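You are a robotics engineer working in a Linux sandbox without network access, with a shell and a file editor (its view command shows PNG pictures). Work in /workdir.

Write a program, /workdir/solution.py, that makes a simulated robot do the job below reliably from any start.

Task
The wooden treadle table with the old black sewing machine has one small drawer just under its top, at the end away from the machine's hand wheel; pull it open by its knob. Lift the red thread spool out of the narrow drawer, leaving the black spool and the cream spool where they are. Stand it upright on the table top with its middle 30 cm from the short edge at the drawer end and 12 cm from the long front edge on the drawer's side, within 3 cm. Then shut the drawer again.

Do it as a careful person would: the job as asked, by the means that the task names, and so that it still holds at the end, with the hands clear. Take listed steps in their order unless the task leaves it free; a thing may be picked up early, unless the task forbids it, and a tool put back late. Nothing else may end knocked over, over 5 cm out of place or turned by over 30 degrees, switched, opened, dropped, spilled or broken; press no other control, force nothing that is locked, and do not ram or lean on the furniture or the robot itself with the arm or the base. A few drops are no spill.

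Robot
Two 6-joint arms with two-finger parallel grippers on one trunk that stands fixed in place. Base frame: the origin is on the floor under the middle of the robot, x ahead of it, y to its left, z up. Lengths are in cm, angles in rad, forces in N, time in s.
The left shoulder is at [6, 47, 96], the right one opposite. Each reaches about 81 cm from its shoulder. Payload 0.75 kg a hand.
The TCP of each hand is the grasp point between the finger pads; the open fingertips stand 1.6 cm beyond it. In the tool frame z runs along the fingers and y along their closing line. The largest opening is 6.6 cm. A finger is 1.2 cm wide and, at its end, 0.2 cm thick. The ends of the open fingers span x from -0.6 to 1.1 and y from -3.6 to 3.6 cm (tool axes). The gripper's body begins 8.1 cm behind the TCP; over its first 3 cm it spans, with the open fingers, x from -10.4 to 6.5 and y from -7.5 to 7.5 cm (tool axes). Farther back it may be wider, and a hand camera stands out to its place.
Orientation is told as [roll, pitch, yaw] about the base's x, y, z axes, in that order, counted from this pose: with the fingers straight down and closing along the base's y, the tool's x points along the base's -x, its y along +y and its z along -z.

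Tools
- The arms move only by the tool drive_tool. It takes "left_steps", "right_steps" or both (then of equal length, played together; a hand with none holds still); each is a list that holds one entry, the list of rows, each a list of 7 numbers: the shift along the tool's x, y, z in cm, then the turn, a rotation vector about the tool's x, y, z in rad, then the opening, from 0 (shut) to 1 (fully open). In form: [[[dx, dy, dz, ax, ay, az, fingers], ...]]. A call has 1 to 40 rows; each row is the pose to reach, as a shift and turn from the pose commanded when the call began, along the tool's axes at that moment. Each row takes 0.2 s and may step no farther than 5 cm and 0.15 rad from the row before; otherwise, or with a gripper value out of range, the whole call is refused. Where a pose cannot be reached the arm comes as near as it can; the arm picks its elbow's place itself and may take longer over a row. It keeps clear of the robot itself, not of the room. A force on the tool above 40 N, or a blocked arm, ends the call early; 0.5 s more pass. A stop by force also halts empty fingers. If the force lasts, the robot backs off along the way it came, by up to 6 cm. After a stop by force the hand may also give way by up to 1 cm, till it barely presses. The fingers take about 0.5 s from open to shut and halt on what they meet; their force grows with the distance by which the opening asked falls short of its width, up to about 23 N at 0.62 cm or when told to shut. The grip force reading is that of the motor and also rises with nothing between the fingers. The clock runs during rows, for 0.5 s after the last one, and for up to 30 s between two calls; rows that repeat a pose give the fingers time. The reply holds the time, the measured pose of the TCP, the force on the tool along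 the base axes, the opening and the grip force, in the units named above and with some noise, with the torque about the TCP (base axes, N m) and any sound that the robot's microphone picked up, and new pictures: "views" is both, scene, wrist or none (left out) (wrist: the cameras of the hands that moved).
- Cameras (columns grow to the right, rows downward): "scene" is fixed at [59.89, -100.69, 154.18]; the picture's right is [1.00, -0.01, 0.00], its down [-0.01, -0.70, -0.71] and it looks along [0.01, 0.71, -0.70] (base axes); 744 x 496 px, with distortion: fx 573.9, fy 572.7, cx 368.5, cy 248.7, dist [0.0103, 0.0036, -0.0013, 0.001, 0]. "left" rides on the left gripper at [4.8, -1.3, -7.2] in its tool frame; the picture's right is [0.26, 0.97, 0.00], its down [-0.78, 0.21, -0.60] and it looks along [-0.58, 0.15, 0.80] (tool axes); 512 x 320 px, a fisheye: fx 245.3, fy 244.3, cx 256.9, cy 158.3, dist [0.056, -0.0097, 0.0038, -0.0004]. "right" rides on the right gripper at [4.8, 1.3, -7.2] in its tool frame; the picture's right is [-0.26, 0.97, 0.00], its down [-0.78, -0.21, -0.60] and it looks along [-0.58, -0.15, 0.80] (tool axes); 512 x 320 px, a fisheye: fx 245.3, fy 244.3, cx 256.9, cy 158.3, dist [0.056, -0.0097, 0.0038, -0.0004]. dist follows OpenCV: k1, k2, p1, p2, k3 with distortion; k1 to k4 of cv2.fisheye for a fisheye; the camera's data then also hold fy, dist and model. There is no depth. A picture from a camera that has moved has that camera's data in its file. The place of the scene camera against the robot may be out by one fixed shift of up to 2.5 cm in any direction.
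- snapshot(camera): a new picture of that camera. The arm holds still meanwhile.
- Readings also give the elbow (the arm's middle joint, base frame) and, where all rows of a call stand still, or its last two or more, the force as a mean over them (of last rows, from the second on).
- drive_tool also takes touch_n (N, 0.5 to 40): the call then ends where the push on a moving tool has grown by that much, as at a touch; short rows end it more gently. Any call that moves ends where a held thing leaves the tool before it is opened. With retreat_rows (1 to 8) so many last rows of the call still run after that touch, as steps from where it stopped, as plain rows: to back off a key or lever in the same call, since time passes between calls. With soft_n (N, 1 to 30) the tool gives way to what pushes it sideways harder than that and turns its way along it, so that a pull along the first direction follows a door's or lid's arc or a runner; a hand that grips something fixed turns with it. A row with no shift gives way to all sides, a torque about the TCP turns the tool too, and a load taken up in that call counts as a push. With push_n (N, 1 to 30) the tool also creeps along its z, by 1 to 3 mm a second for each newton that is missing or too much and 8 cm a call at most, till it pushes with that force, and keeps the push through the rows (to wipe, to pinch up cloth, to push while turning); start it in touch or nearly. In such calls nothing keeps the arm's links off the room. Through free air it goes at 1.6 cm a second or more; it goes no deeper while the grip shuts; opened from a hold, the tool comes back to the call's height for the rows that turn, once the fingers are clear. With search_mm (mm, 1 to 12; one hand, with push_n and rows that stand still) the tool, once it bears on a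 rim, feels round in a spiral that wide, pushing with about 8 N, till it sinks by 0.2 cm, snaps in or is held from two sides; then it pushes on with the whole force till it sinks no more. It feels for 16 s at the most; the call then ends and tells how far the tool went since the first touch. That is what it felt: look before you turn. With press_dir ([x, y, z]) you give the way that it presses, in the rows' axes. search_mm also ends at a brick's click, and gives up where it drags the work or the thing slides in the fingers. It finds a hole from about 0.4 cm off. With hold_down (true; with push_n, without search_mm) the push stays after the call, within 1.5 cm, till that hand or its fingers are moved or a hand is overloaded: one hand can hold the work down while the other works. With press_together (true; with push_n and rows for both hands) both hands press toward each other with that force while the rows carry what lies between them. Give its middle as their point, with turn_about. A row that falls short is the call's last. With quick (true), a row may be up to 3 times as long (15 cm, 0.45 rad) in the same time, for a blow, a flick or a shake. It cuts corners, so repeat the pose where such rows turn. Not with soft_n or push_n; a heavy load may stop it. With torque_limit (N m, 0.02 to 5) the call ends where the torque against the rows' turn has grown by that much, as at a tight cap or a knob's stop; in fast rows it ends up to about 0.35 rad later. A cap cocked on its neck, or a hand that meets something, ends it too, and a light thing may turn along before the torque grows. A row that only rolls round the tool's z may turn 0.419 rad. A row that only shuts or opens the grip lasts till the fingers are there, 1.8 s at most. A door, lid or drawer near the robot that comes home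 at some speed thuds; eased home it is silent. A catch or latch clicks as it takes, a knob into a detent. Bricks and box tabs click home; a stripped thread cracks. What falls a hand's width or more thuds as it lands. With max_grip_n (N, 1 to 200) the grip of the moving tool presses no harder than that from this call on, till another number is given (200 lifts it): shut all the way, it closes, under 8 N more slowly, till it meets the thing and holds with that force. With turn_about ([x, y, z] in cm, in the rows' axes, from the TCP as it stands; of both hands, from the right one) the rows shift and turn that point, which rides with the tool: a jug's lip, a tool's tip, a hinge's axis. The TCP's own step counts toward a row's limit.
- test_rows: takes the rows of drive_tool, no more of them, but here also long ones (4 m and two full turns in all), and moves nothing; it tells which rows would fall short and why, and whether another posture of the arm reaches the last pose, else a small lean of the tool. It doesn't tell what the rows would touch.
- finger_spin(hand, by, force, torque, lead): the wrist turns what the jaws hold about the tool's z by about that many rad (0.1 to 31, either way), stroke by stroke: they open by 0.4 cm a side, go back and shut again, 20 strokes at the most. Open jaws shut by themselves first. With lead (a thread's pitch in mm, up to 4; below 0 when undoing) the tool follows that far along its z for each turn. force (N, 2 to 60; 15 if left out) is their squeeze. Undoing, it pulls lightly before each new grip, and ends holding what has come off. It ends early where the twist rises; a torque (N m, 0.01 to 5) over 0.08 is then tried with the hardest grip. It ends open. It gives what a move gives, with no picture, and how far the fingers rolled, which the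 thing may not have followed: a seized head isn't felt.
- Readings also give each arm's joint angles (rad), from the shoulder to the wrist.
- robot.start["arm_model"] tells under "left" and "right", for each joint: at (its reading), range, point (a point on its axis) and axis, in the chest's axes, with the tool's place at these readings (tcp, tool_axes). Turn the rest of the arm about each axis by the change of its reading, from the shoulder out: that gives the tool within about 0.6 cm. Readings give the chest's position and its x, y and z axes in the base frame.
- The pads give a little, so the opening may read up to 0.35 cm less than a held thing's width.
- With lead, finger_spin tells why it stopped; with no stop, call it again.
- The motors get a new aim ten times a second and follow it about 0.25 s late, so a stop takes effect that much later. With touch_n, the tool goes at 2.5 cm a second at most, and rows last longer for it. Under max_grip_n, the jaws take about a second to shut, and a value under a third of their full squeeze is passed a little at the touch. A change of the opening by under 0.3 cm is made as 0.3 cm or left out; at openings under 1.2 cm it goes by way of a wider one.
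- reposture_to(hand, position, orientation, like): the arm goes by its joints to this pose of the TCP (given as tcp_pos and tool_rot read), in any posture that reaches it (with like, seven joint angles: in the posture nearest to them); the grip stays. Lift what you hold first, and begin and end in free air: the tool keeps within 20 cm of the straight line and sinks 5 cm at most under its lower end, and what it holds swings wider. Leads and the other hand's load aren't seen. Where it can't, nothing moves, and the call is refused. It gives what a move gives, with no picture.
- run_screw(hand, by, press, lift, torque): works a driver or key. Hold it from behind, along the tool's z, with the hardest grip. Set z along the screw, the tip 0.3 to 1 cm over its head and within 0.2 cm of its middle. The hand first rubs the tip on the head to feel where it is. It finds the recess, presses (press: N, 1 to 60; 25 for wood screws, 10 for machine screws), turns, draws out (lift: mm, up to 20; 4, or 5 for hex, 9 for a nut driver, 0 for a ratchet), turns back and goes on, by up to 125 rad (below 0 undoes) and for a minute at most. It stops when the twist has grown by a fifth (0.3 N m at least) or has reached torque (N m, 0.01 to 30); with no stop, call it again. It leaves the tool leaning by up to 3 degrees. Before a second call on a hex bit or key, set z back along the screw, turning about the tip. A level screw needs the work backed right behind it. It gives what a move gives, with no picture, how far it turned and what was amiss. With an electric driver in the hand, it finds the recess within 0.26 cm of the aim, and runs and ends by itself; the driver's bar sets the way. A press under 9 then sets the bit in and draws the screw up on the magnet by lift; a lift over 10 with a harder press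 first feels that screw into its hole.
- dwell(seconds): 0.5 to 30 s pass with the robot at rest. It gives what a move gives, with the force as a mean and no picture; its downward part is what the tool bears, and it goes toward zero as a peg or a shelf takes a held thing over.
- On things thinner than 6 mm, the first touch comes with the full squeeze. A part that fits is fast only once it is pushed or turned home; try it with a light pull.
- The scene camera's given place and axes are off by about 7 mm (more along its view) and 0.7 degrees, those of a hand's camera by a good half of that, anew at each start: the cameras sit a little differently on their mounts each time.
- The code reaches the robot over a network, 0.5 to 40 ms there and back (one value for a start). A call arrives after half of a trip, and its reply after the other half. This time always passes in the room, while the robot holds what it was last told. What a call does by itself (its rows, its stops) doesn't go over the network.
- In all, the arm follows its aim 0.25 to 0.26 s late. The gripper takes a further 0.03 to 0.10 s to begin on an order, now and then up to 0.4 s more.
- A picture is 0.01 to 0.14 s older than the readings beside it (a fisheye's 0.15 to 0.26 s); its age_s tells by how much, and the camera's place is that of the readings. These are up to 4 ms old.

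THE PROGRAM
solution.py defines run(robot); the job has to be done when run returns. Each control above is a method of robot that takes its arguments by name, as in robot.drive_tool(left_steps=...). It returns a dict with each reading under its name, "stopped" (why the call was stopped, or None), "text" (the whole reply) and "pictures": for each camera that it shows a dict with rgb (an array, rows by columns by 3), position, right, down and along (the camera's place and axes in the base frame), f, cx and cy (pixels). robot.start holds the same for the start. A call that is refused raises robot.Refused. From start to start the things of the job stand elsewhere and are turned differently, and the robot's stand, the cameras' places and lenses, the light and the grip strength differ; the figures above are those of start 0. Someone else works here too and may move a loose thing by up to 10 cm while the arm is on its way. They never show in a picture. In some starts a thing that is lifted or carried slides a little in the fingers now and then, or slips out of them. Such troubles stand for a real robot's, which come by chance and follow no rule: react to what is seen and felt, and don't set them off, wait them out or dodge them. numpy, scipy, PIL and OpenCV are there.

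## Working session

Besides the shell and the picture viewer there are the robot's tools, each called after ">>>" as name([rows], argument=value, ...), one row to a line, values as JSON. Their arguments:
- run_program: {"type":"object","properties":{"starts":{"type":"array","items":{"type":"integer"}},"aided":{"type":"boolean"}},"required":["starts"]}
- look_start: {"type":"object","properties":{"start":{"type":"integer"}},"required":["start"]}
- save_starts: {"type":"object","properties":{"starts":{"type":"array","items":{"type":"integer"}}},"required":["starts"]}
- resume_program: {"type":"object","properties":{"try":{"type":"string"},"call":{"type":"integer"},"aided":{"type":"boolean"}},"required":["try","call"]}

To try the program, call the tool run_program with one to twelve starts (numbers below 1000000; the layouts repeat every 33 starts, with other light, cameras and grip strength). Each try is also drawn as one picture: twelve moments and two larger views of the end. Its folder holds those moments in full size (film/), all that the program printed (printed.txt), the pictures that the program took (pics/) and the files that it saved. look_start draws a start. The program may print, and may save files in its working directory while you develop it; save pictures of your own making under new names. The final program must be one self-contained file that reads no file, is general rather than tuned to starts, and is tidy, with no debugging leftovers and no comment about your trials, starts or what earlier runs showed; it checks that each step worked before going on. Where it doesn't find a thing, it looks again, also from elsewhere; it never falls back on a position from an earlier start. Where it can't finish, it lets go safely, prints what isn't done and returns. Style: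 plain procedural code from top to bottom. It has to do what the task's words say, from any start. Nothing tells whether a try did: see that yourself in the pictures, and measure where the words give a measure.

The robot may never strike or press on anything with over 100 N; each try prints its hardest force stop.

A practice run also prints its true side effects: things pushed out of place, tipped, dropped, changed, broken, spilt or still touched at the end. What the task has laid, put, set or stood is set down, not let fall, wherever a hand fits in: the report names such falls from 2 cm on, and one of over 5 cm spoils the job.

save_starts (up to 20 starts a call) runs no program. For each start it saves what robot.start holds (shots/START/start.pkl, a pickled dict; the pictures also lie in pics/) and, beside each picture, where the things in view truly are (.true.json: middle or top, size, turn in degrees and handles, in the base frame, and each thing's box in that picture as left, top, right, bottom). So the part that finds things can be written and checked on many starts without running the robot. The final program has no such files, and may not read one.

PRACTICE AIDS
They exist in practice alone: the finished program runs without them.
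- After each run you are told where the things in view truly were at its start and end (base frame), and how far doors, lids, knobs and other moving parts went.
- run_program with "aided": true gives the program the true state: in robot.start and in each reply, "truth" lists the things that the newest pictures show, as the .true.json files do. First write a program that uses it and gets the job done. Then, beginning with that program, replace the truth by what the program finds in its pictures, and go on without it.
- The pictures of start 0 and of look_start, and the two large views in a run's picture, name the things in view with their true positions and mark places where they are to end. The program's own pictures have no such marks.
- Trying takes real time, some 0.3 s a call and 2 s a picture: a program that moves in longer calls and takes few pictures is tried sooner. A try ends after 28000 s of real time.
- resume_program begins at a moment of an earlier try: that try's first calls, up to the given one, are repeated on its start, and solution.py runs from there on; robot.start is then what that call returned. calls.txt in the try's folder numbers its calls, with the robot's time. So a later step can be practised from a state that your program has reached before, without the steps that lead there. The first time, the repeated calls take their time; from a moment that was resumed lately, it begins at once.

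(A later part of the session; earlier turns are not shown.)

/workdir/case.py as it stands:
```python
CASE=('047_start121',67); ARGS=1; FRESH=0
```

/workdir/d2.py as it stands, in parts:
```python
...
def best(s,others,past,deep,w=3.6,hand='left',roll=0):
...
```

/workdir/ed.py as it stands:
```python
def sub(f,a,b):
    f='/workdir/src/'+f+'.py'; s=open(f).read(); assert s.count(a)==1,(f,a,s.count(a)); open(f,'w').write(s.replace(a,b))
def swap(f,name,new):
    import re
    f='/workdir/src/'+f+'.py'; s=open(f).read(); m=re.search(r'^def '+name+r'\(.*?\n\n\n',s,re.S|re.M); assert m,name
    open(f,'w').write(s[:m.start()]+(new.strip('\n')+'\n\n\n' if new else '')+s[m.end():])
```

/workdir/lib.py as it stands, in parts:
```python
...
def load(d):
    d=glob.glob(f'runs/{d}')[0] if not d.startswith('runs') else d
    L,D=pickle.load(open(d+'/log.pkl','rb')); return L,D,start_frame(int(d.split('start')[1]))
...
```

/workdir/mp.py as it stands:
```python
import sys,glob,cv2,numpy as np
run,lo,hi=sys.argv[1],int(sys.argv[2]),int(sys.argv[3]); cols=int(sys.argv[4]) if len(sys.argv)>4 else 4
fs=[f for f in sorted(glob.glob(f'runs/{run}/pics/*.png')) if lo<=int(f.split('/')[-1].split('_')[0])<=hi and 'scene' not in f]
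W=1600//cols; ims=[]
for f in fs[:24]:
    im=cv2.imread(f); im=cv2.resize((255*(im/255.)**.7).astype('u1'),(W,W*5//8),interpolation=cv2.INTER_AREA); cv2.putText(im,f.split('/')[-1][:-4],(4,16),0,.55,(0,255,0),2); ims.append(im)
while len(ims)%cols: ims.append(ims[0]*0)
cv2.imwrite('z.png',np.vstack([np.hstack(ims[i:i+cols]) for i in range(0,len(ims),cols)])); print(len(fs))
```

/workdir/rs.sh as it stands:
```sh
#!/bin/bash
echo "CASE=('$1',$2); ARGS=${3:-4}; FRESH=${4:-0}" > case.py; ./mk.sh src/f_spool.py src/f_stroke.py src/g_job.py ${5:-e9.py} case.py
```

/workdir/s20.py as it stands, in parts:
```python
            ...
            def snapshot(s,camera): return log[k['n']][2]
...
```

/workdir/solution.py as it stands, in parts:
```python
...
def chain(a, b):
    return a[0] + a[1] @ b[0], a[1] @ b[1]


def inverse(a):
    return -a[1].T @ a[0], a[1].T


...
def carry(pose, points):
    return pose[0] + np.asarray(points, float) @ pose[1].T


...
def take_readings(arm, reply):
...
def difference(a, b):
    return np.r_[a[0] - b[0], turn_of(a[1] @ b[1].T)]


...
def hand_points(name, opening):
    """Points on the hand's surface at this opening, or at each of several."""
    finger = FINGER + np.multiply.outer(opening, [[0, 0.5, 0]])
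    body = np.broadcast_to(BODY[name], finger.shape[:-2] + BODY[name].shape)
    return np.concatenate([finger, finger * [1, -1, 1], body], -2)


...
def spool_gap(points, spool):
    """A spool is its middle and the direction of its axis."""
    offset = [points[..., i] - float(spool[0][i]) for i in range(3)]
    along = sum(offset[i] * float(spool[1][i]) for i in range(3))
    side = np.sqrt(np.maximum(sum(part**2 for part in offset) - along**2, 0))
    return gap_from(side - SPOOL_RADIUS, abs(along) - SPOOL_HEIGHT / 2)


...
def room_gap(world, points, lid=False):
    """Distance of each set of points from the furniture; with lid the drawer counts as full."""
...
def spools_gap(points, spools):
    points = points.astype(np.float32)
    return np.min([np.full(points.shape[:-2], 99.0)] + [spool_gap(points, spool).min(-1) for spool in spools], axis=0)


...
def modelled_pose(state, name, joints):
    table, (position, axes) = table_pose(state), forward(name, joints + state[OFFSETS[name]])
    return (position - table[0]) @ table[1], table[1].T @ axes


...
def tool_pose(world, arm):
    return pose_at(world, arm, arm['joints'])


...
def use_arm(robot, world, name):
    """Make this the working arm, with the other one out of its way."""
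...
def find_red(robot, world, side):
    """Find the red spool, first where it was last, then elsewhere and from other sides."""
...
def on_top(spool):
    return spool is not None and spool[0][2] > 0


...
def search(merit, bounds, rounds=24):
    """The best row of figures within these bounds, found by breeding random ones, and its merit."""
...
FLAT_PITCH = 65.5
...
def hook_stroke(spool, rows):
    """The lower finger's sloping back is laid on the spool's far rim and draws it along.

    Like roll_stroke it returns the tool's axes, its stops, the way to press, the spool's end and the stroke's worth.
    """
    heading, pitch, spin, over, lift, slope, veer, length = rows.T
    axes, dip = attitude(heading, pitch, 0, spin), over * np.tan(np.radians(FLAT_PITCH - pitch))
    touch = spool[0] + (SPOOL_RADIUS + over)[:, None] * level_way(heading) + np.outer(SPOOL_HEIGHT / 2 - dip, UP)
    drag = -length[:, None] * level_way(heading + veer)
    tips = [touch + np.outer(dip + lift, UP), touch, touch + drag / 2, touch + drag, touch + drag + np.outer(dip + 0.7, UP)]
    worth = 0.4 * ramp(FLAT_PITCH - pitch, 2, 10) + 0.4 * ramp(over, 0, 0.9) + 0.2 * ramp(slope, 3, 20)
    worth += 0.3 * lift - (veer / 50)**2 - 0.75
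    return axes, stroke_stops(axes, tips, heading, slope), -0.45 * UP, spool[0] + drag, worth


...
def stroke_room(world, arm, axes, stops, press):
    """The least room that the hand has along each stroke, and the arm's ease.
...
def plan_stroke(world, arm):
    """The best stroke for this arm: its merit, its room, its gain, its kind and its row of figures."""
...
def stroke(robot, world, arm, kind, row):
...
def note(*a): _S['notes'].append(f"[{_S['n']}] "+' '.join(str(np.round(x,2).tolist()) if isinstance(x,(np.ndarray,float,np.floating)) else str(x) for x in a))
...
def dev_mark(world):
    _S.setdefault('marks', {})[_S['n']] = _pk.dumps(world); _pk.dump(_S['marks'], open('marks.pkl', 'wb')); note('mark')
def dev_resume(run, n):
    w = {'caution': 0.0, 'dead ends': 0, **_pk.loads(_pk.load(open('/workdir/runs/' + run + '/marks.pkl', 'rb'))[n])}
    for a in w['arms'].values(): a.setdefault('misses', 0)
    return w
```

```bash
cd /workdir && nproc && cat > s23.py <<'E'
import pickle,numpy as np,sys,glob,os,re
import solution as S
from multiprocessing import Pool
np.set_printoptions(precision=2,suppress=True,linewidth=190)
# measured clearance over other spools in every executed stroke, and how the others moved afterwards
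def job(d):
    out=[]
    notes=open(d+'/notes.txt').read()
    if 'coax choice' not in notes or not os.path.exists(d+'/marks.pkl'): return out
    log,data=pickle.load(open(d+'/log.pkl','rb')); marks=pickle.load(open(d+'/marks.pkl','rb')); ms=sorted(marks)
    for m,m2 in zip(ms,ms[1:]):
        c=re.search(r'^\[%d\] coax choice (\w+) (\S+) (\S+) (.*)'%m,notes,re.M)
        if not c: continue
        w=pickle.loads(marks[m]); w2=pickle.loads(marks[m2]); name=c[1]; arm=w['arms'][name]
        feels=[int(x) for x in re.findall(r'^\[(\d+)\]   (?:feel|pressed|dragged)',notes,re.M) if m<int(x)<m2]
        if not feels or not w['others'] or S.on_top(w2['red']): continue
        k=[k for k in data if k['kind']=='look' and k['n']<=feels[0]][-1]
        if k['hand']!=name: continue
        arm['rest']=S.difference(S.chain(k['eye'],S.inverse(k['mount'])),S.modelled_pose(w['state'],name,k['joints']))
        local=S.hand_points(name,6.6); best=(9,)
        for n in feels:
            S.take_readings(arm,log[n][2]); P=S.carry(S.tool_pose(w,arm),local)
            for o in w['others']:
                g=S.spool_gap(P,o); i=g.argmin()
                if g[i]<best[0]: best=(g[i],local[i],P[i]-o[0],o[0])
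        if best[0]<0.45:
            o2=min(w2['others'],key=lambda o:np.linalg.norm(o[0]-best[3]))[0]
            out.append(f"{d[5:]} L{int(d.split('start')[1].split('_')[0])%33} {m} {'hook' if c[4].count(',')==7 else 'roll'} room {c[2]} gap {best[0]:.2f} z {best[1][2]:.1f} r {np.hypot(*best[2][:2]):.2f} h {best[2][2]:.2f} other {best[3][:2]} moved {(o2-best[3])[:2]} red {w['red'][0][:2]}")
    return out
for l in sum(Pool(2).map(job,sorted(d for d in glob.glob('runs/0[56]*_start*') if os.path.exists(d+'/notes.txt') and d[5:8] in('052','053','061','062'))),[]): print(l)
E
python3 s23.py
```

```text
2
052_start107 L8 429 roll room -0.02 gap 0.43 z -8.1 r 1.77 h 2.90 other [-7.84 -9.76] moved [-8.99 -0.42] red [ 7.48 -8.96]
052_start140 L8 50 hook room 0.08 gap 0.18 z -3.3 r 1.55 h 2.68 other [ -5.47 -10.15] moved [0.04 0.  ] red [  2.51 -10.15]
052_start173 L8 50 hook room 0.09 gap 0.27 z -3.3 r 1.31 h 2.77 other [ -5.5  -10.11] moved [-0.05 -0.01] red [  2.36 -10.18]
052_start247 L16 103 roll room -0.18 gap 0.20 z -2.9 r 1.76 h 2.61 other [-0.38 -8.46] moved [-0.51 -0.03] red [ 5.6  -8.86]
052_start247 L16 135 roll room -0.19 gap 0.19 z -3.8 r 1.73 h 2.64 other [-0.89 -8.49] moved [-0.53 -0.09] red [ 6.02 -8.78]
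052_start247 L16 166 roll room -0.16 gap -0.14 z -3.8 r 1.46 h 2.33 other [-1.42 -8.58] moved [-0.14  0.03] red [ 6.  -8.6]
052_start247 L16 199 roll room -0.04 gap 0.12 z -3.8 r 1.68 h 2.59 other [-1.56 -8.55] moved [0.02 0.03] red [ 5.58 -8.46]
052_start247 L16 255 roll room -0.06 gap 0.06 z -0.2 r 1.66 h 2.30 other [-1.55 -8.52] moved [-0.29  0.04] red [ 4.68 -8.47]
052_start247 L16 284 roll room -0.04 gap 0.43 z -3.8 r 1.69 h 2.92 other [-1.84 -8.48] moved [-0.36 -0.39] red [ 4.7  -8.45]
052_start247 L16 313 roll room 0.01 gap 0.08 z -2.9 r 1.45 h 2.58 other [-2.21 -8.87] moved [-0.08 -0.06] red [ 4.65 -8.45]
052_start247 L16 344 roll room 0.13 gap -0.09 z -2.4 r 1.44 h 2.41 other [-2.28 -8.93] moved [-0.24  0.03] red [ 3.97 -8.47]
052_start247 L16 374 hook room -0.02 gap 0.23 z -2.0 r 1.64 h 2.72 other [-2.52 -8.9 ] moved [0.01 0.  ] red [ 3.43 -8.43]
052_start247 L16 403 hook room 0.07 gap 0.25 z -3.3 r 1.56 h 2.75 other [-2.51 -8.9 ] moved [-0.04  0.06] red [ 2.   -9.18]
053_start107 L8 50 hook room 0.09 gap 0.09 z -1.1 r 1.59 h 2.59 other [ -5.6  -10.11] moved [0.04 0.03] red [  2.32 -10.25]
053_start136 L4 51 roll room 0.3 gap -0.31 z -0.6 r 1.29 h 1.39 other [  4.6  -13.83] moved [ 0.49 -0.34] red [ 5.79 -8.49]
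053_start136 L4 84 roll room 0.32 gap 0.08 z -0.6 r 1.68 h 2.46 other [  5.09 -14.17] moved [-0.11 -0.  ] red [ 5.06 -8.48]
053_start136 L4 116 roll room 0.31 gap 0.33 z 0.3 r 1.93 h 2.26 other [  4.98 -14.17] moved [ 0.   -0.07] red [ 4.29 -8.43]
053_start144 L12 72 roll room 0.15 gap -0.24 z -0.2 r 1.36 h 2.25 other [  5.16 -14.04] moved [ 0.63 -0.17] red [ 5.71 -8.52]
053_start144 L12 105 roll room 0.3 gap 0.12 z -0.2 r 1.72 h 2.17 other [  5.79 -14.21] moved [-0.15  0.01] red [ 4.88 -8.41]
053_start149 L17 72 hook room 0.09 gap 0.37 z -3.8 r 1.79 h 2.82 other [ -5.62 -10.15] moved [0.05 0.  ] red [ 2.67 -9.79]
053_start149 L17 107 hook room 0.34 gap 0.14 z -1.5 r 1.46 h 2.64 other [ -5.57 -10.15] moved [-0.01 -0.03] red [-1.29 -9.58]
053_start155 L23 48 roll room -0.0 gap 0.05 z -1.1 r 1.65 h 2.48 other [-1.13 -8.45] moved [ 0.16 -0.04] red [  4.13 -13.52]
053_start160 L28 51 hook room 0.09 gap 0.06 z -1.5 r 1.40 h 2.56 other [ -3.19 -14.26] moved [-0.06  0.03] red [  2.82 -13.17]
061_start301 L4 50 roll room 0.3 gap -0.55 z -0.6 r 1.05 h 1.49 other [  4.5  -13.74] moved [ 0.69 -0.44] red [ 5.67 -8.48]
061_start301 L4 83 roll room 0.32 gap -0.10 z -0.2 r 1.50 h 2.39 other [  5.19 -14.18] moved [0.05 0.09] red [ 4.95 -8.44]
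061_start305 L8 48 hook room 0.09 gap 0.27 z -1.5 r 1.75 h 2.72 other [ -5.62 -10.11] moved [ 0.02 -0.04] red [  2.33 -10.22]
061_start309 L12 70 roll room 0.15 gap -0.19 z -0.2 r 1.37 h 2.31 other [  5.28 -14.11] moved [ 0.7 -0.2] red [ 5.68 -8.49]
061_start309 L12 103 roll room 0.14 gap 0.41 z 0.3 r 2.01 h 2.15 other [  5.97 -14.31] moved [ 0.49 -0.06] red [ 5.   -8.47]
061_start310 L13 52 roll room 0.22 gap 0.01 z -0.6 r 1.56 h 2.51 other [-11.49 -12.4 ] moved [-0.11  0.01] red [ -7.02 -14.28]
062_start313 L16 64 roll room -0.0 gap -0.05 z -2.4 r 1.35 h 2.45 other [-1.11 -8.48] moved [-0.22  0.03] red [ 4.78 -8.86]
062_start313 L16 126 roll room -0.03 gap 0.34 z -4.7 r 1.94 h 1.27 other [-1.8  -8.76] moved [-0.38  0.21] red [ 4.5  -8.45]
062_start313 L16 156 roll room -0.05 gap 0.29 z -4.7 r 1.89 h 1.14 other [-2.18 -8.55] moved [-1.25 -0.06] red [ 4.64 -8.52]
062_start313 L16 188 roll room 0.11 gap 0.09 z -4.2 r 1.42 h 2.59 other [-3.43 -8.61] moved [0.01 0.02] red [ 4.39 -8.43]
062_start313 L16 219 roll room 0.04 gap 0.07 z -3.8 r 1.28 h 2.57 other [-3.42 -8.59] moved [-0.  0.] red [ 3.74 -8.44]
062_start313 L16 249 roll room 0.06 gap 0.34 z -4.7 r 1.94 h 1.90 other [-3.42 -8.59] moved [-0.1   0.14] red [ 2.91 -8.45]
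062_start313 L16 278 hook room 0.18 gap 0.19 z -1.5 r 1.54 h 2.69 other [-3.52 -8.45] moved [-0.02 -0.03] red [ 1.33 -8.45]
062_start314 L17 70 hook room 0.09 gap 0.25 z -3.8 r 1.50 h 2.75 other [ -5.56 -10.15] moved [-0.07  0.  ] red [ 2.67 -9.74]
062_start320 L23 50 roll room 0.01 gap 0.12 z 1.6 r 1.57 h 2.62 other [-1.08 -8.48] moved [0.1  0.06] red [  4.21 -13.45]
062_start320 L23 71 roll room -0.0 gap -0.01 z -1.5 r 1.45 h 2.49 other [-0.98 -8.42] moved [-12.06  -0.04] red [  4.12 -13.45]
```

```bash
cd /workdir && cat > s24.py <<'E'
import pickle,numpy as np,sys,glob,os,re
import solution as S
from multiprocessing import Pool
np.set_printoptions(precision=2,suppress=True,linewidth=190)
old=S.stroke_room
def parts(world, arm, axes, stops, press):
    local=S.hand_points(arm['name'],6.6); hand=local@np.swapaxes(axes,1,2); A=[];B=[];C=[]
    for index in (0,1,1.2,1.4,1.6,1.8,2,3,3.5,4,4.5,5,6,6.25,6.5,7):
        f,s=int(index),index%1
        P=hand+(stops[f]+s*(stops[f+1]-stops[f]))[:,None]+0.4*(3<=index<=5)*press*[1,1,0]
        A.append(S.room_gap(world,P)); B.append(S.spools_gap(P,world['others'])); C.append(S.spools_gap(P,[world['red']]))
    return np.array(A)[:,0],np.array(B)[:,0],np.array(C)[:,0]
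def variant(up):
    def f(world,arm,axes,stops,press):
        return old(dict(world,others=[(m+up*S.UP,a) for m,a in world['others']]),arm,axes,stops,press)
    return f
def job(a):
    run,m=a; w=pickle.loads(pickle.load(open(f'runs/{run}/marks.pkl','rb'))[m]); w.setdefault('dead ends',0); arm=w['arms'][w['working']]
    out=[f"{run} {m} red {w['red'][0]} others {[o[0][:2] for o in w['others']]}"]
    for up in (0,0.3,0.5):
        S.stroke_room=variant(up)
        v,lee,gain,kind,row=S.plan_stroke(w,arm)
        axes,stops,press,end,worth=kind(w['red'],row[None]); A,B,C=parts(w,arm,axes,stops,press)
        out.append(f"  up {up} v {v:.2f} lee {lee:.2f} gain {gain:.2f} worth {worth[0]:.2f} {row}\n      furn {A.min():.2f} others {B}")
    return '\n'.join(out)
if __name__=='__main__':
  for l in Pool(2).map(job,[('062_start320',50),('062_start320',71),('053_start155',48),('062_start313',64)]): print(l)
E
time python3 s24.py; grep -E "coax choice|standing" runs/053_start155/notes.txt | cut -c1-170
```

```text
062_start320 50 red [  4.21 -13.45  -6.8 ] others [array([-1.08, -8.48]), array([-13.1 ,  -8.49])]
  up 0 v -0.27 lee 0.01 gain 0.42 worth -0.11 [  1.4   54.43 -84.68   1.12   0.81   0.96   0.6    9.82  -3.21]
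      furn 0.11 others [ 2.76  0.03 -0.08 -0.09 -0.09 -0.1   0.01  0.12  0.12  0.03  0.05  0.21  0.18  0.24  0.31  0.87]
  up 0.3 v -0.62 lee -0.27 gain 8.14 worth -0.33 [-0.01 62.   90.    0.3   0.1  18.88 -3.77  7.87]
      furn -0.37 others [6.02 3.82 3.34 2.87 2.4  1.75 1.37 1.3  1.44 1.91 2.16 1.44 2.02 2.1  2.24 2.6 ]
  up 0.5 v -0.62 lee -0.27 gain 8.14 worth -0.33 [-0.01 62.   90.    0.3   0.1  18.88 -3.77  7.87]
      furn -0.37 others [6.02 3.82 3.34 2.87 2.4  1.75 1.37 1.3  1.44 1.91 2.16 1.44 2.02 2.1  2.24 2.6 ]
062_start320 71 red [  4.12 -13.45  -6.8 ] others [array([-0.98, -8.42]), array([-13.04,  -8.46])]
  up 0 v -0.39 lee -0.00 gain 0.51 worth -0.26 [  2.69  55.03 -84.48   1.09   0.89   1.05   0.61  10.17  17.62]
      furn 0.18 others [ 3.75  2.05  1.23  0.46  0.04  0.02 -0.    0.13  0.1   0.1   0.25  0.49  0.18  0.47  1.06  2.42]
  up 0.3 v -0.59 lee -0.26 gain 8.33 worth -0.33 [-0.1  62.   90.    0.3   0.05 20.22 -4.28  8.  ]
      furn -0.28 others [6.12 3.92 3.42 2.94 2.46 1.79 1.36 1.33 1.54 1.98 2.13 1.34 1.95 2.07 2.24 2.64]
  up 0.5 v -0.59 lee -0.26 gain 8.33 worth -0.33 [-0.1  62.   90.    0.3   0.05 20.22 -4.28  8.  ]
      furn -0.28 others [6.12 3.92 3.42 2.94 2.46 1.79 1.36 1.33 1.54 1.98 2.13 1.34 1.95 2.07 2.24 2.64]
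053_start155 48 red [  4.13 -13.52  -6.8 ] others [array([-1.13, -8.45]), array([-13.06,  -8.49])]
  up 0 v -0.20 lee -0.00 gain 0.49 worth -0.07 [ -0.25  54.43 -84.83   1.12   0.86   0.99   0.65   7.56  18.49]
      furn 0.10 others [ 3.33  1.75  0.93  0.13 -0.08 -0.05  0.    0.11  0.11  0.    0.    0.12  0.17  0.28  0.75  2.14]
  up 0.3 v -0.27 lee -0.18 gain 8.24 worth -0.33 [ 0.02 62.   90.    0.31  0.05 20.11 -3.19  8.  ]
      furn -0.28 others [6.11 3.94 3.44 2.95 2.48 1.8  1.42 1.39 1.56 2.07 2.24 1.49 2.05 2.17 2.32 2.73]
  up 0.5 v -0.27 lee -0.18 gain 8.24 worth -0.33 [ 0.02 62.   90.    0.31  0.05 20.11 -3.19  8.  ]
      furn -0.28 others [6.11 3.94 3.44 2.95 2.48 1.8  1.42 1.39 1.56 2.07 2.24 1.49 2.05 2.17 2.32 2.73]
062_start313 64 red [ 4.78 -8.86 -6.8 ] others [array([-1.11, -8.48]), array([-13.07,  -8.48])]
  up 0 v -0.24 lee -0.00 gain 0.38 worth -0.06 [10.61 54.84 98.19  1.11  0.49  0.65  0.68 22.83  2.43]
      furn 0.10 others [ 5.12  2.94  2.49  2.04  1.59  1.13  0.57  0.04 -0.   -0.06 -0.11 -0.18  0.55  0.98  1.44  2.35]
  up 0.3 v -0.58 lee -0.12 gain 0.49 worth 0.10 [ 9.35 61.8  72.65  1.37  0.95  0.76  0.6  15.51 12.36]
      furn -0.02 others [ 5.06  3.64  3.13  2.62  2.14  1.47  0.92 -0.08 -0.02  0.07  0.2   0.18  0.99  1.31  1.71  2.67]
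  up 0.5 v -0.56 lee -0.12 gain 0.48 worth 0.09 [ 9.86 61.75 75.13  1.24  0.75  0.75  0.63 11.71  0.32]
      furn -0.02 others [ 3.97  2.27  2.02  1.81  1.63  1.42  1.1  -0.12 -0.06  0.07  0.18  0.13  1.11  1.15  1.24  1.61]
[48] standing [4.13, -13.52, 68.01, 46.86] [-1.13, -8.45, 76.12, -5.55] [-13.06, -8.49, 43.56, -0.75]
[48] coax choice left -0.0 0.49 [-0.25, 54.43, -84.83, 1.12, 0.86, 0.99, 0.65, 7.56, 18.49]
[78] standing [-0.97, -8.49, 88.99, -5.4] [3.5, -14.24, 58.22, 49.79] [-13.15, -8.52, 37.62, -1.35]
[78] coax choice left -0.01 8.36 [-0.81, 62.0, 90.0, 0.38, 0.06, 20.21, -3.96, 7.99]
[109] standing [-4.06, -13.57, 115.46, 39.44] [-0.96, -8.46, 83.28, -5.55] [-13.12, -8.51, 29.41, -1.05]
real	0m38.543s
user	1m15.289s
sys	0m0.248s
```

```bash
cd /workdir && cat e9.py mk.sh; cat e10.py e11.py | head -60; grep -E "coax choice|standing" runs/062_start319/notes.txt | cut -c1-170 | head -4;  grep -E "coax choice|standing" runs/062_start313/notes.txt | cut -c1-170
```

```text
def run(robot):
    world = dev_resume(*CASE); world['dead ends'] = 2
    if FRESH: find_red(robot, world, 1)
    for _ in range(ARGS):
        name, leeway, gain, kind, row = best_plan(world, plan_stroke); note('coax choice', name, leeway, gain, row)
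        stroke(robot, world, use_arm(robot, world, name), kind, row)
        find_red(robot, world, 1); dev_mark(world)
        if world['red'][0][0] < 0 or not upright(world['red'][1]): break
#!/bin/bash
cat src/a_base.py src/b_arm.py src/c_shape.py src/d_see.py src/d_spools.py src/e_move.py "$@" src/z_dev.py > solution.py
python3 -m pyflakes solution.py 2>/dev/null || python3 -c "import ast;ast.parse(open('solution.py').read())"
def run(robot):
    world = dev_resume(*CASE); world['dead ends'] = ARGS
    try: bring_spool(robot, world)
    except Unfinished as e: print(e)
def run(robot):
    def show(label, r):
        print(label, [t['now'] for t in r['truth'] if 'drawer' in t['name']], sorted([t['centre'], t['foot_top_z']] for t in r['truth'] if 'spool' in t['name'] and t['centre'][2] < 72))
    show('start', robot.start)
    R = Rotation.from_euler('xyz', robot.start['left_tool_rot']).as_matrix() @ DOWNWARD
    way = R.T @ np.array([0.906, -0.423, 0])
    for d in (1.0, 0.7, -1.2, 1.2, 1.0):
        r = robot.drive_tool(left_steps=[[[*(way * d * (i + 1) / 3).tolist(), 0, 0, 0, 0.0] for i in range(3)]])
        show(d, robot.snapshot(camera='left'))
[65] standing [-10.04, -12.93, 53.01, 0.13] [6.01, -9.11, 36.0, 39.11] [1.97, -12.89, 46.61, -6.08]
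[65] coax choice right -0.35 0.48 [10.31, 55.56, -90.02, 1.21, 0.85, 0.9, 0.66, 15.58, 4.2]
[73] standing [-10.09, -12.96, 50.69, -0.85] [5.91, -9.02, 39.82, 39.85] [1.89, -12.87, 51.98, -5.7]
[73] coax choice right -0.36 0.6 [10.95, 55.26, -89.98, 1.24, 0.92, 0.97, 0.64, 13.41, 13.26]
[64] standing [-1.11, -8.48, 73.14, -4.05] [-13.07, -8.48, 47.69, -1.05] [4.78, -8.86, 20.37, 18.59]
[64] coax choice right -0.0 0.38 [10.61, 54.84, 98.19, 1.11, 0.49, 0.65, 0.68, 22.83, 2.43]
[95] standing [-1.33, -8.45, 69.09, -5.25] [-13.08, -8.45, 44.58, -1.05] [4.6, -8.42, 29.68, 19.22]
[95] coax choice right 0.05 0.7 [9.49, 63.66, 71.34, 1.25, 0.7, 0.7, 0.64, 11.19, -8.18]
[126] standing [-1.8, -8.76, 76.83, -5.1] [-13.11, -8.45, 46.81, -1.2] [4.47, -8.46, 36.69, 22.97]
[126] coax choice right -0.03 0.61 [11.25, 63.41, 70.08, 1.25, 0.64, 0.63, 0.64, 24.95, -4.66]
[156] standing [-2.18, -8.55, 69.96, -5.1] [-13.08, -8.45, 44.76, -1.05] [4.64, -8.52, 29.67, 26.2]
[156] coax choice right -0.05 1.06 [9.72, 64.22, 70.65, 1.3, 1.16, 1.13, 0.6, 16.09, -5.38]
[188] standing [-3.43, -8.61, 73.11, -4.35] [-13.14, -8.48, 46.1, -1.05] [4.39, -8.43, 44.45, 33.08]
[188] coax choice right 0.11 0.73 [14.46, 58.35, 99.74, 1.19, 1.19, 0.74, 0.63, 26.99, -4.49]
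[219] standing [-3.42, -8.59, 77.48, -4.05] [-13.08, -8.45, 47.67, -1.05] [3.73, -8.46, 41.61, 30.64]
[219] coax choice right 0.04 0.66 [10.7, 55.68, 95.12, 1.18, 1.1, 0.68, 0.6, 21.42, 10.42]
[249] standing [-3.42, -8.59, 77.64, -4.5] [-13.14, -8.48, 45.67, -1.05] [2.98, -8.49, 30.2, 26.38]
[249] coax choice right 0.06 1.09 [14.26, 59.47, 76.97, 1.22, 1.26, 1.21, 0.6, 16.08, -2.56]
[278] standing [-3.52, -8.45, 84.48, -3.9] [-13.08, -8.45, 48.44, -1.05] [1.34, -8.45, 42.37, 21.79]
[278] coax choice right 0.18 7.9 [20.73, 61.88, -90.0, 0.9, 0.22, 20.74, 25.35, 6.8]
[304] standing [-2.73, -12.62, 126.64, 40.19] [-3.54, -8.48, 77.76, -4.05] [-13.08, -8.45, 48.18, -0.75]
[304] coax choice right 0.79 4.96 [5.94, 50.54, -90.0, 1.2, 0.6, 22.88, 0.13, 6.3]
[326] standing [-3.52, -8.45, 74.72, -3.6] [-8.2, -13.2, 72.73, 15.98] [-13.11, -8.45, 48.2, -0.75]
```

```bash
cd /workdir && cat > s25.py <<'E'
import pickle,numpy as np,sys
import solution as S
from s24 import parts
from multiprocessing import Pool
np.set_printoptions(precision=2,suppress=True,linewidth=190)
def job(a):
    run,m,name,dv,du=a; w=pickle.loads(pickle.load(open(f'runs/{run}/marks.pkl','rb'))[m]); arm=w['arms'][name]
    w['others']=[(o+([du,dv,0] if o[0]>0 else 0),ax) for o,ax in w['others']]
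    v,lee,gain,kind,row=S.plan_stroke(w,arm)
    axes,stops,press,end,worth=kind(w['red'],row[None]); A,B,C=parts(w,arm,axes,stops,press)
    return f"{name} dv {dv} du {du} v {v:.2f} lee {lee:.2f} gain {gain:.2f} worth {worth[0]:.2f} {row}\n      furn {A.min():.2f} others {B}"
if __name__=='__main__':
  for l in Pool(2).map(job,[('062_start319',65,n,dv,du) for n in ('left','right') for dv,du in ((0,0),(-0.7,0),(-1.45,0),(-1.45,1),(-1.45,2.5))]): print(l)
E
time python3 s25.py;  grep -E "coax plan" runs/062_start319/notes.txt | cut -c1-170 | head -8
```

```text
left dv 0 du 0 v -2.19 lee -0.82 gain 7.40 worth 0.35 [-17.13  52.34  90.     1.     0.56  45.    12.56   7.96]
      furn -0.92 others [10.95  8.21  6.78  5.54  4.35  3.15  1.95  1.26  1.12  1.17  1.33  1.81  2.03  2.43  2.85  3.74]
left dv -0.7 du 0 v -2.21 lee -0.82 gain 6.99 worth 0.36 [-17.45  52.41  90.     0.99   0.56  45.    12.53   7.59]
      furn -0.92 others [11.2   8.49  7.09  5.87  4.67  3.49  2.31  1.76  1.75  1.86  2.01  2.36  2.54  2.94  3.38  4.35]
left dv -1.45 du 0 v -2.21 lee -0.26 gain 0.61 worth -0.98 [-13.75  56.64  89.98   1.18   0.56   1.03   0.6    8.58  18.64]
      furn -0.16 others [ 3.46  1.34  0.47 -0.25 -0.29 -0.33 -0.36  1.27  1.35  1.4   1.47  1.59  0.84  0.83  0.85  1.41]
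left dv -1.45 du 1 v -2.18 lee -0.25 gain 0.66 worth -0.94 [-13.53  56.18  90.14   1.24   0.61   1.08   0.72  10.37  -1.97]
      furn -0.15 others [ 3.91  1.8   2.13  1.4   0.68  0.21 -0.39  1.33  1.31  1.33  1.49  1.68  0.74  1.28  1.98  1.99]
left dv -1.45 du 2.5 v -2.17 lee -0.26 gain 0.57 worth -0.90 [-13.52  55.45  90.08   1.32   0.51   0.99   0.64  14.73   6.15]
      furn -0.16 others [ 4.33  2.1   2.42  1.78  0.67  0.11 -0.2   1.31  1.4   1.52  1.73  1.93  0.97  1.52  2.28  2.16]
right dv 0 du 0 v -1.59 lee -0.35 gain 0.48 worth 0.05 [ 10.31  55.56 -90.02   1.21   0.85   0.9    0.66  15.58   4.2 ]
      furn -0.25 others [ 4.64  1.81  0.59  0.14 -0.22 -0.33 -0.5  -0.43 -0.52 -0.52 -0.61 -0.61 -0.28 -0.18  0.18  1.73]
right dv -0.7 du 0 v -1.56 lee -0.35 gain 0.48 worth 0.09 [ 10.18  55.22 -90.03   1.24   0.85   0.9    0.66  14.89  11.13]
      furn -0.25 others [ 4.45  1.57  0.48  0.05 -0.2  -0.37 -0.44 -0.35 -0.44 -0.44 -0.33 -0.11 -0.3  -0.14  0.1   1.5 ]
right dv -1.45 du 0 v -1.57 lee -0.35 gain 0.45 worth 0.09 [ 10.55  55.19 -90.     1.24   0.84   0.87   0.62  13.91  13.69]
      furn -0.25 others [ 4.21  1.3   0.36 -0.04 -0.26 -0.39 -0.44 -0.17 -0.11  0.13  0.35  0.55 -0.12 -0.08  0.05  1.32]
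right dv -1.45 du 1 v -1.01 lee 0.00 gain 0.34 worth -0.69 [  2.27  62.12 105.77   1.26   0.45   0.76   0.24  20.44 -17.91]
      furn 0.13 others [ 3.99  1.86  1.5   0.96  1.07  0.2  -0.21  0.38  0.52  0.7   0.88  0.75  0.57  1.03  0.95  1.87]
right dv -1.45 du 2.5 v -0.77 lee -0.02 gain 0.35 worth -0.40 [ 2.63 60.36 99.88  1.19  0.48  0.77  0.43 20.82  7.22]
      furn 0.09 others [ 4.68  2.65  2.18  1.22  0.18 -0.13 -0.22  0.76  0.95  1.13  1.33  1.32  0.83  1.2   1.47  2.45]
[65] coax plan left 8 -2.23 room -0.79 ease 1.03 worth 0.25 end [-1.97, 2.89] [-16.97, 55.21, -90.0, 0.93, 0.5, 13.01, 12.55, 8.0]
[65] coax plan left 8 -2.19 room -0.82 ease 1.3 worth 0.35 end [-1.93, 2.9] [-17.13, 52.34, 90.0, 1.0, 0.56, 45.0, 12.56, 7.96]
[65] coax plan left 9 -3.18 room -0.25 ease 0.4 worth -1.78 end [5.26, 2.97] [-9.23, 57.91, -98.36, 0.95, 0.25, 0.74, 0.59, 18.47, 7.45]
[65] coax plan left 9 -2.58 room -0.32 ease 0.38 worth -0.92 end [5.25, 2.97] [-12.81, 56.44, 88.24, 1.11, 0.32, 0.75, 0.78, 16.95, -10.58]
[65] coax plan right 8 -2.84 room -0.8 ease 0.31 worth -0.09 end [-1.05, 1.7] [19.24, 58.5, -90.0, 0.3, 0.55, 32.64, -14.59, 7.08]
[65] coax plan right 8 -2.88 room -0.74 ease 0.4 worth -0.56 end [-1.91, 1.74] [18.81, 61.56, 90.0, 0.33, 0.05, 4.91, -14.97, 7.93]
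[65] coax plan right 9 -1.59 room -0.35 ease 0.43 worth 0.05 end [5.11, 2.97] [10.31, 55.56, -90.02, 1.21, 0.85, 0.9, 0.66, 15.58, 4.2]
[65] coax plan right 9 -1.72 room -0.34 ease 0.6 worth -0.14 end [5.12, 2.97] [10.61, 57.26, 89.9, 1.04, 0.78, 0.89, 0.66, 14.55, -1.77]
real	0m40.039s
user	1m5.703s
sys	0m0.312s
```

```bash
cd /workdir && PYTHONPATH=. python3 - <<'E'
from ed import *
sub('f_stroke',"over * np.tan(np.radians(FLAT_PITCH - pitch))","np.maximum(over, 0) * np.tan(np.radians(FLAT_PITCH - pitch))")
E
cat > e12.py <<'E'
def run(robot):
    world = dev_resume(*CASE)
    name, row = ARGS
    arm = use_arm(robot, world, name); row = np.array(row, float)
    axes, stops, press, end, worth = hook_stroke(world['red'], row[None]); note('room', *stroke_room(world, arm, axes, stops, press))
    stroke(robot, world, arm, hook_stroke, row)
    find_red(robot, world, 1); dev_mark(world)
E
cat > s26.py <<'E'
import pickle,numpy as np,sys
import solution as S
np.set_printoptions(precision=2,suppress=True,linewidth=190)
for run,m in [('062_start320',50),('062_start313',64),('061_start301',83),('062_start319',65)]:
  w=pickle.loads(pickle.load(open(f'runs/{run}/marks.pkl','rb'))[m]); print(run,w['red'][0])
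  for name in S.HANDS:
    arm=w['arms'][name]
    for over in (0.3,0,-0.4,-0.8,-1.2):
      best=(-9,)
      for spin in (-90,90):
        def merit(rows):
            axes,stops,press,end,worth=S.hook_stroke(w['red'],rows); room,ease=S.stroke_room(w,arm,axes,stops,press); return np.minimum(room,ease-0.4)
        row,v=S.search(merit,[(-45,45),(35,62.5),(spin,spin),(over,over),(0.1,0.6),(3,45),(-28,28),(3,3)],16)
        best=max(best,(v,row.round(1).tolist()))
      print('  ',name,over,round(best[0],2),best[1])
E
./rs.sh 062_start320 50 "('left',[0,62,90,-0.5,0.15,20,-4,6])" 0 e12.py; python3 s26.py
```

```text
062_start320 [  4.21 -13.45  -6.8 ]
   left 0.3 -0.23 [-0.0, 62.5, 90.0, 0.3, 0.1, 3.0, -15.9, 3.0]
   left 0 -0.18 [-0.0, 62.5, -90.0, 0.0, 0.1, 7.6, -14.0, 3.0]
   left -0.4 -0.02 [0.0, 62.5, -90.0, -0.4, 0.1, 15.3, -4.9, 3.0]
   left -0.8 0.08 [0.8, 62.5, 90.0, -0.8, 0.2, 7.8, 3.8, 3.0]
   left -1.2 0.16 [-0.1, 62.5, 90.0, -1.2, 0.3, 17.9, -28.0, 3.0]
   right 0.3 -0.68 [28.9, 62.5, 90.0, 0.3, 0.1, 12.5, -2.9, 3.0]
   right 0 -0.53 [24.9, 62.5, -90.0, 0.0, 0.1, 14.2, -12.2, 3.0]
   right -0.4 -0.51 [24.1, 62.3, -90.0, -0.4, 0.1, 9.1, 28.0, 3.0]
   right -0.8 -0.35 [26.6, 62.5, -90.0, -0.8, 0.1, 21.9, 28.0, 3.0]
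   right -1.2 -0.21 [25.0, 62.5, -90.0, -1.2, 0.1, 3.0, 28.0, 3.0]
062_start313 [ 4.78 -8.86 -6.8 ]
   left 0.3 -0.48 [-1.8, 62.5, -90.0, 0.3, 0.1, 17.3, -7.2, 3.0]
   left 0 -0.35 [-3.9, 62.5, -90.0, 0.0, 0.1, 14.3, -8.9, 3.0]
   left -0.4 -0.25 [-2.9, 62.5, -90.0, -0.4, 0.1, 13.1, 2.2, 3.0]
   left -0.8 -0.16 [-3.2, 62.5, -90.0, -0.8, 0.1, 9.1, -9.0, 3.0]
   left -1.2 -0.01 [-4.0, 62.5, -90.0, -1.2, 0.1, 9.7, 2.0, 3.0]
   right 0.3 -0.38 [-0.0, 62.5, 90.0, 0.3, 0.1, 16.1, 1.6, 3.0]
   right 0 -0.35 [1.6, 62.5, 90.0, 0.0, 0.1, 3.2, 17.3, 3.0]
   right -0.4 -0.18 [1.4, 62.5, -90.0, -0.4, 0.1, 11.8, -0.2, 3.0]
   right -0.8 -0.05 [0.0, 62.5, 90.0, -0.8, 0.1, 3.3, 21.9, 3.0]
   right -1.2 0.03 [-0.0, 62.5, 90.0, -1.2, 0.1, 8.2, 0.8, 3.0]
061_start301 [ 4.95 -8.44 -6.8 ]
   left 0.3 -0.52 [0.9, 62.5, -90.0, 0.3, 0.1, 12.8, 4.0, 3.0]
   left 0 -0.35 [1.1, 62.5, 90.0, 0.0, 0.1, 9.5, -7.8, 3.0]
   left -0.4 -0.27 [-0.0, 62.5, 90.0, -0.4, 0.1, 18.9, 19.1, 3.0]
   left -0.8 -0.16 [-0.0, 62.5, 90.0, -0.8, 0.1, 16.5, -12.5, 3.0]
   left -1.2 -0.01 [0.0, 62.5, 90.0, -1.2, 0.1, 13.1, 15.6, 3.0]
   right 0.3 -0.82 [43.0, 62.2, -90.0, 0.3, 0.4, 6.4, -25.5, 3.0]
   right 0 -0.8 [41.9, 62.2, -90.0, 0.0, 0.1, 3.0, -25.3, 3.0]
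   right -0.4 -0.8 [41.9, 62.2, -90.0, -0.4, 0.1, 3.0, -28.0, 3.0]
   right -0.8 -0.77 [38.9, 61.8, -90.0, -0.8, 0.1, 3.0, -28.0, 3.0]
   right -1.2 -0.68 [38.9, 62.5, -90.0, -1.2, 0.1, 5.8, 10.5, 3.0]
062_start319 [ 6.01 -9.11 -6.8 ]
   left 0.3 -0.68 [-5.9, 62.5, -90.0, 0.3, 0.1, 14.7, -20.8, 3.0]
   left 0 -0.68 [-7.5, 62.5, -90.0, 0.0, 0.1, 12.4, 28.0, 3.0]
   left -0.4 -0.57 [-1.5, 62.5, -90.0, -0.4, 0.2, 10.1, -16.9, 3.0]
   left -0.8 -0.52 [-4.2, 62.5, -90.0, -0.8, 0.1, 20.1, -0.3, 3.0]
   left -1.2 -0.35 [-3.5, 62.5, -90.0, -1.2, 0.1, 14.7, -16.6, 3.0]
   right 0.3 -0.68 [9.7, 62.5, -90.0, 0.3, 0.1, 10.4, 28.0, 3.0]
   right 0 -0.68 [11.1, 62.5, -90.0, 0.0, 0.1, 14.1, 28.0, 3.0]
   right -0.4 -0.56 [1.2, 62.5, 90.0, -0.4, 0.1, 6.9, 28.0, 3.0]
   right -0.8 -0.52 [-0.0, 62.5, 90.0, -0.8, 0.1, 17.0, 22.5, 3.0]
   right -1.2 -0.35 [3.0, 62.5, 90.0, -1.2, 0.1, 11.0, -22.7, 3.0]
```

>>> resume_program(try="062_start320", call=50, aided=true)

```text
start 320: the program crashed; ended at 169 s after 50 calls; force stops 0; side effects: old spool tipped; old spool is still touched; picture: runs/063_start320/film.png
truly, at the start (base frame, cm): treadle table drawer middle [60.1, -2.3, 68.4], slid to 0.0 (shut 0.0, open 22.5); treadle table top top [55.9, -29.7, 76.0], turned -115.0 degrees; old sewing machine hand wheel middle [56.9, -54.6, 89.2], turned to -0.0 degrees (shut 0.0, open 360.0)
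truly, at the end (base frame, cm): treadle table drawer middle [39.7, 7.2, 68.4], slid to 22.47 (shut 0.0, open 22.5); thread spool middle [37.4, 6.5, 85.4], turned 104.0 degrees; treadle table top top [55.9, -29.7, 76.0], turned -115.0 degrees; thread spool middle [47.8, 6.6, 69.2], turned -133.0 degrees; thread spool middle [36.8, 11.7, 69.2], turned -134.0 degrees; old sewing machine hand wheel middle [56.9, -54.6, 89.2], turned to -0.0 degrees (shut 0.0, open 360.0)
truly, parts that move: treadle table drawer slides from 0 (shut) to 225 (open) mm: 0 at the start, 0 to 225 on the way, 224.7 at the end; old sewing machine hand wheel turns from 0 (shut) to 360 (open) degrees: -0 at the start, -0 to -0 on the way, -0 at the end
Traceback (most recent call last):
  File "solution.py", line 1728, in run
    try: _run(rec)
         ~~~~^^^^^
  File "solution.py", line 1709, in run
    find_red(robot, world, 1); dev_mark(world)
    ~~~~~~~~^^^^^^^^^^^^^^^^^
  File "solution.py", line 1135, in find_red
    raise Unfinished('the red spool was not found')
<run_path>.Unfinished: the red spool was not found
```

```bash
cd /workdir && grep -E "TRUE|room|feel|pressed|dragged" runs/063_start320/notes.txt | cut -c1-190; python3 mp.py 063_start320 0 400 4
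```

```text
[0] room [-0.09] [1.9]
[5]   feel [-0.27, -13.7, 1.77] [-0.05, -0.07, 0.06] [-8.3, 10.5, 6.8] 
[6]   feel [0.26, -13.71, 1.59] [-0.06, -0.0, -0.09] [-9.3, 10.2, 6.7] 
[7]   feel [0.79, -13.71, 1.41] [-0.03, -0.01, 0.01] [-9.6, 11.5, 7.1] 
[8]   feel [1.32, -13.72, 1.23] [-0.04, -0.05, -0.05] [-9.0, 12.1, 7.2] 
[9]   feel [1.85, -13.72, 1.04] [0.07, 0.04, -0.06] [-8.4, 9.3, 5.7] 
[10]   feel [2.38, -13.73, 0.86] [0.0, 0.01, 0.09] [-9.9, 10.7, 7.3] 
[11]   feel [2.91, -13.73, 0.68] [-0.08, -0.06, -0.06] [-9.5, 11.9, 7.6] 
[12]   feel [3.44, -13.73, 0.49] [-0.07, -0.0, -0.21] [-11.3, 11.3, 7.6] 
[13]   feel [3.97, -13.74, 0.31] [-0.06, -0.08, -0.12] [-10.1, 10.6, 8.5] 
[14]   feel [4.5, -13.74, 0.13] [-0.16, 0.0, -0.18] [-12.5, 12.8, 6.4] 
[15]   feel [5.03, -13.75, -0.05] [-0.13, 0.08, -0.28] [-13.6, 12.6, 8.3] 
[16]   feel [5.56, -13.75, -0.24] [-0.22, -0.01, -0.2] [-18.6, 18.5, 8.9] 
[17] TRUE beside [4.17, -13.5, -6.8, 2.0, 73.0] tip [6.74, -13.46, -1.19] low [5.05, -13.51, -4.35]
[18]   pressed [0.28, 0.07, -0.06] [-14.9, 13.1, 10.1]
[19] TRUE pressed [-1.07, -8.44, -6.8, 0.0, -134.0] tip [7.26, -13.38, -1.19] low [5.6, -13.4, -4.36]
[20]   dragged [0.3, 0.27, -0.19] [11.2, -10.7, -8.0]
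[21] TRUE dragged [1.85, -13.03, -6.8, 1.0, 73.0] tip [4.28, -12.97, -1.31] low [2.64, -12.94, -4.49]
[22]   dragged [0.13, 0.11, -0.15] [9.3, -10.4, -7.4]
[23] TRUE dragged [-1.32, -12.86, -6.8, 1.0, 73.0] tip [1.12, -12.92, -1.27] low [-0.54, -12.89, -4.45]
[26] TRUE out [-4.81, -12.94, -2.7, 2.0, 73.0] tip [-2.47, -13.03, 2.84] low [-4.15, -13.02, -0.33]
20
```

View /workdir/z.png

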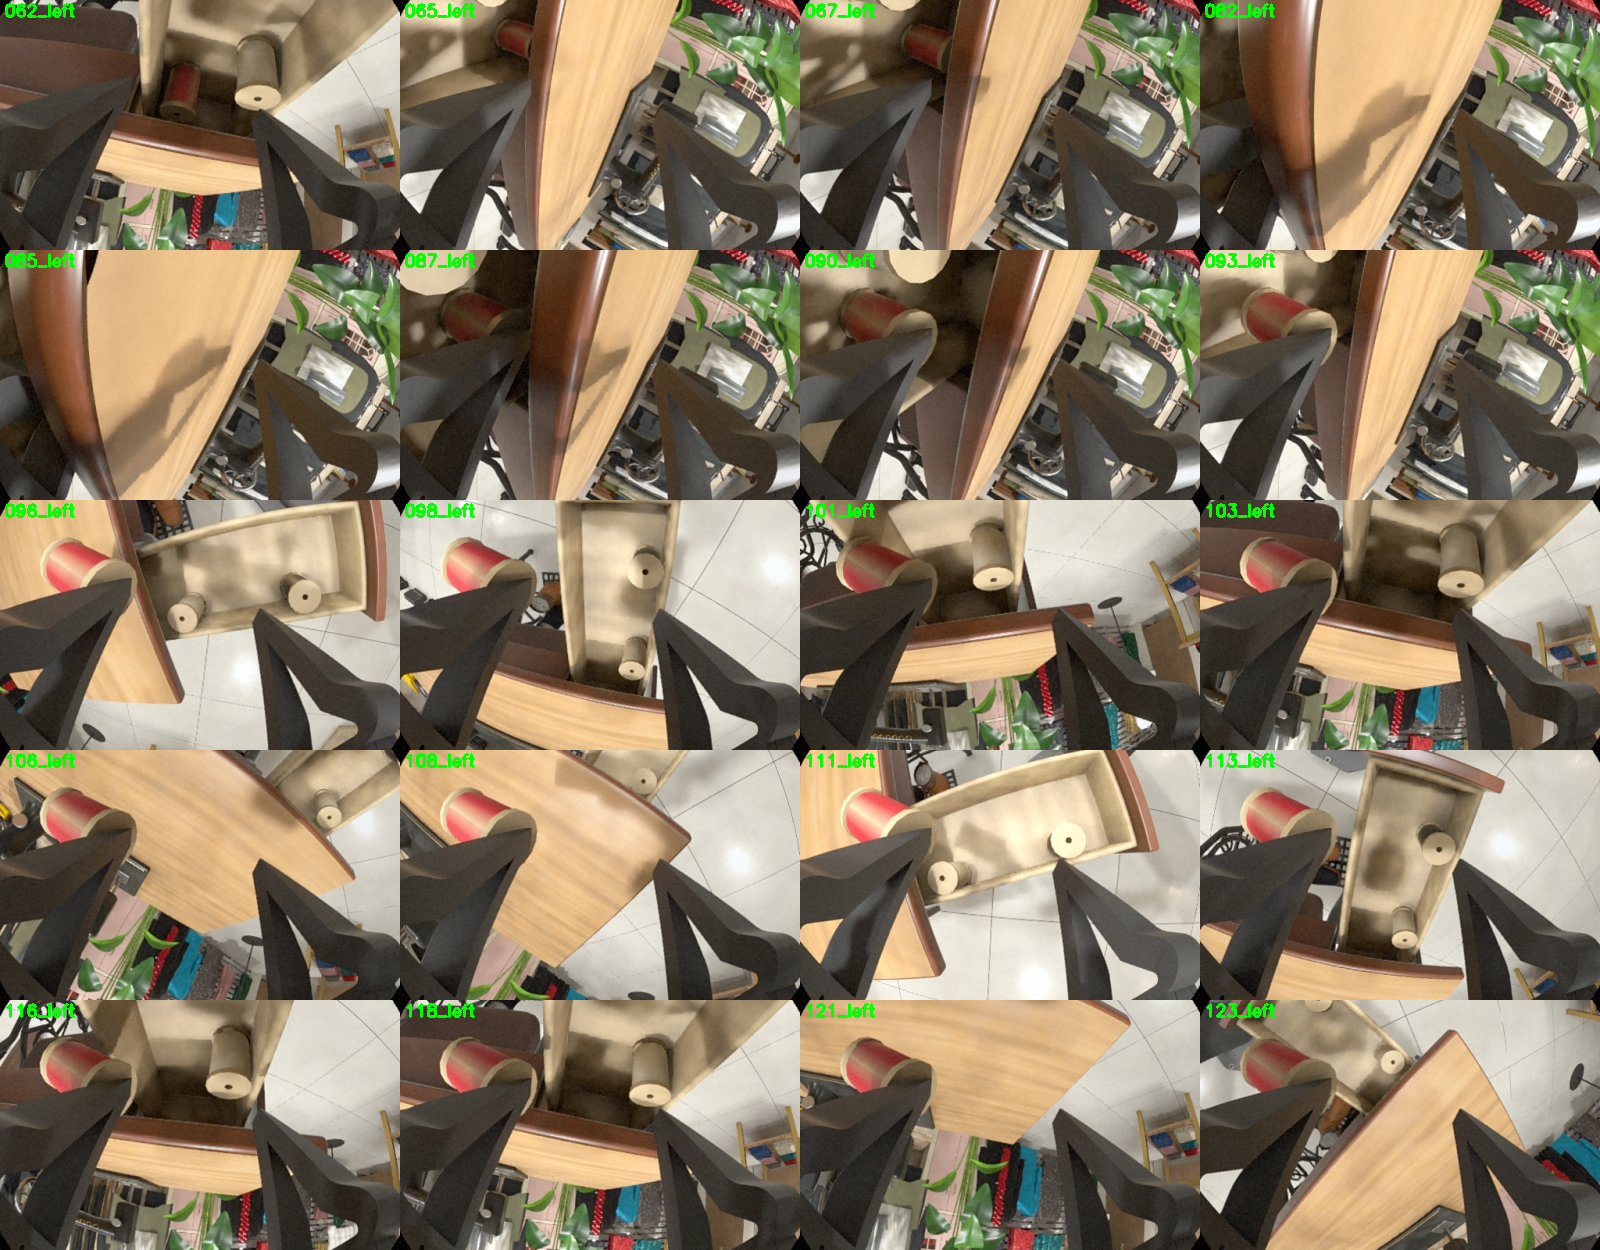

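```bash
cd /workdir && PYTHONPATH=. python3 - <<'E'
from ed import *
sub('f_stroke',"np.maximum(over, 0) * np.tan(np.radians(FLAT_PITCH - pitch))","over * np.tan(np.radians(FLAT_PITCH - pitch))")
E
cat > solution.py <<'E'
import pickle, numpy as np
def run(robot):
    log, _ = pickle.load(open('/workdir/runs/062_start320/log.pkl', 'rb'))
    a = np.radians(-115 + 90); R = np.array([[np.cos(a), -np.sin(a), 0], [np.sin(a), np.cos(a), 0], [0, 0, 1]]); o = np.array([55.9, -29.7, 76]) + R @ [-21.75, 37.96, 0]
    for n in range(77, 93):
        getattr(robot, log[n][0])(**log[n][1])
        seen = []
        for cam in ('left', 'scene'):
            seen += [(*((np.array(t['centre']) - o) @ R).round(1).tolist(), t['tilt']) for t in robot.snapshot(camera=cam)['truth'] if 'spool' in t['name']]
        print(n, sorted(s for s in set(seen) if s[0] > -11))
E
```

```text
(no output)
```

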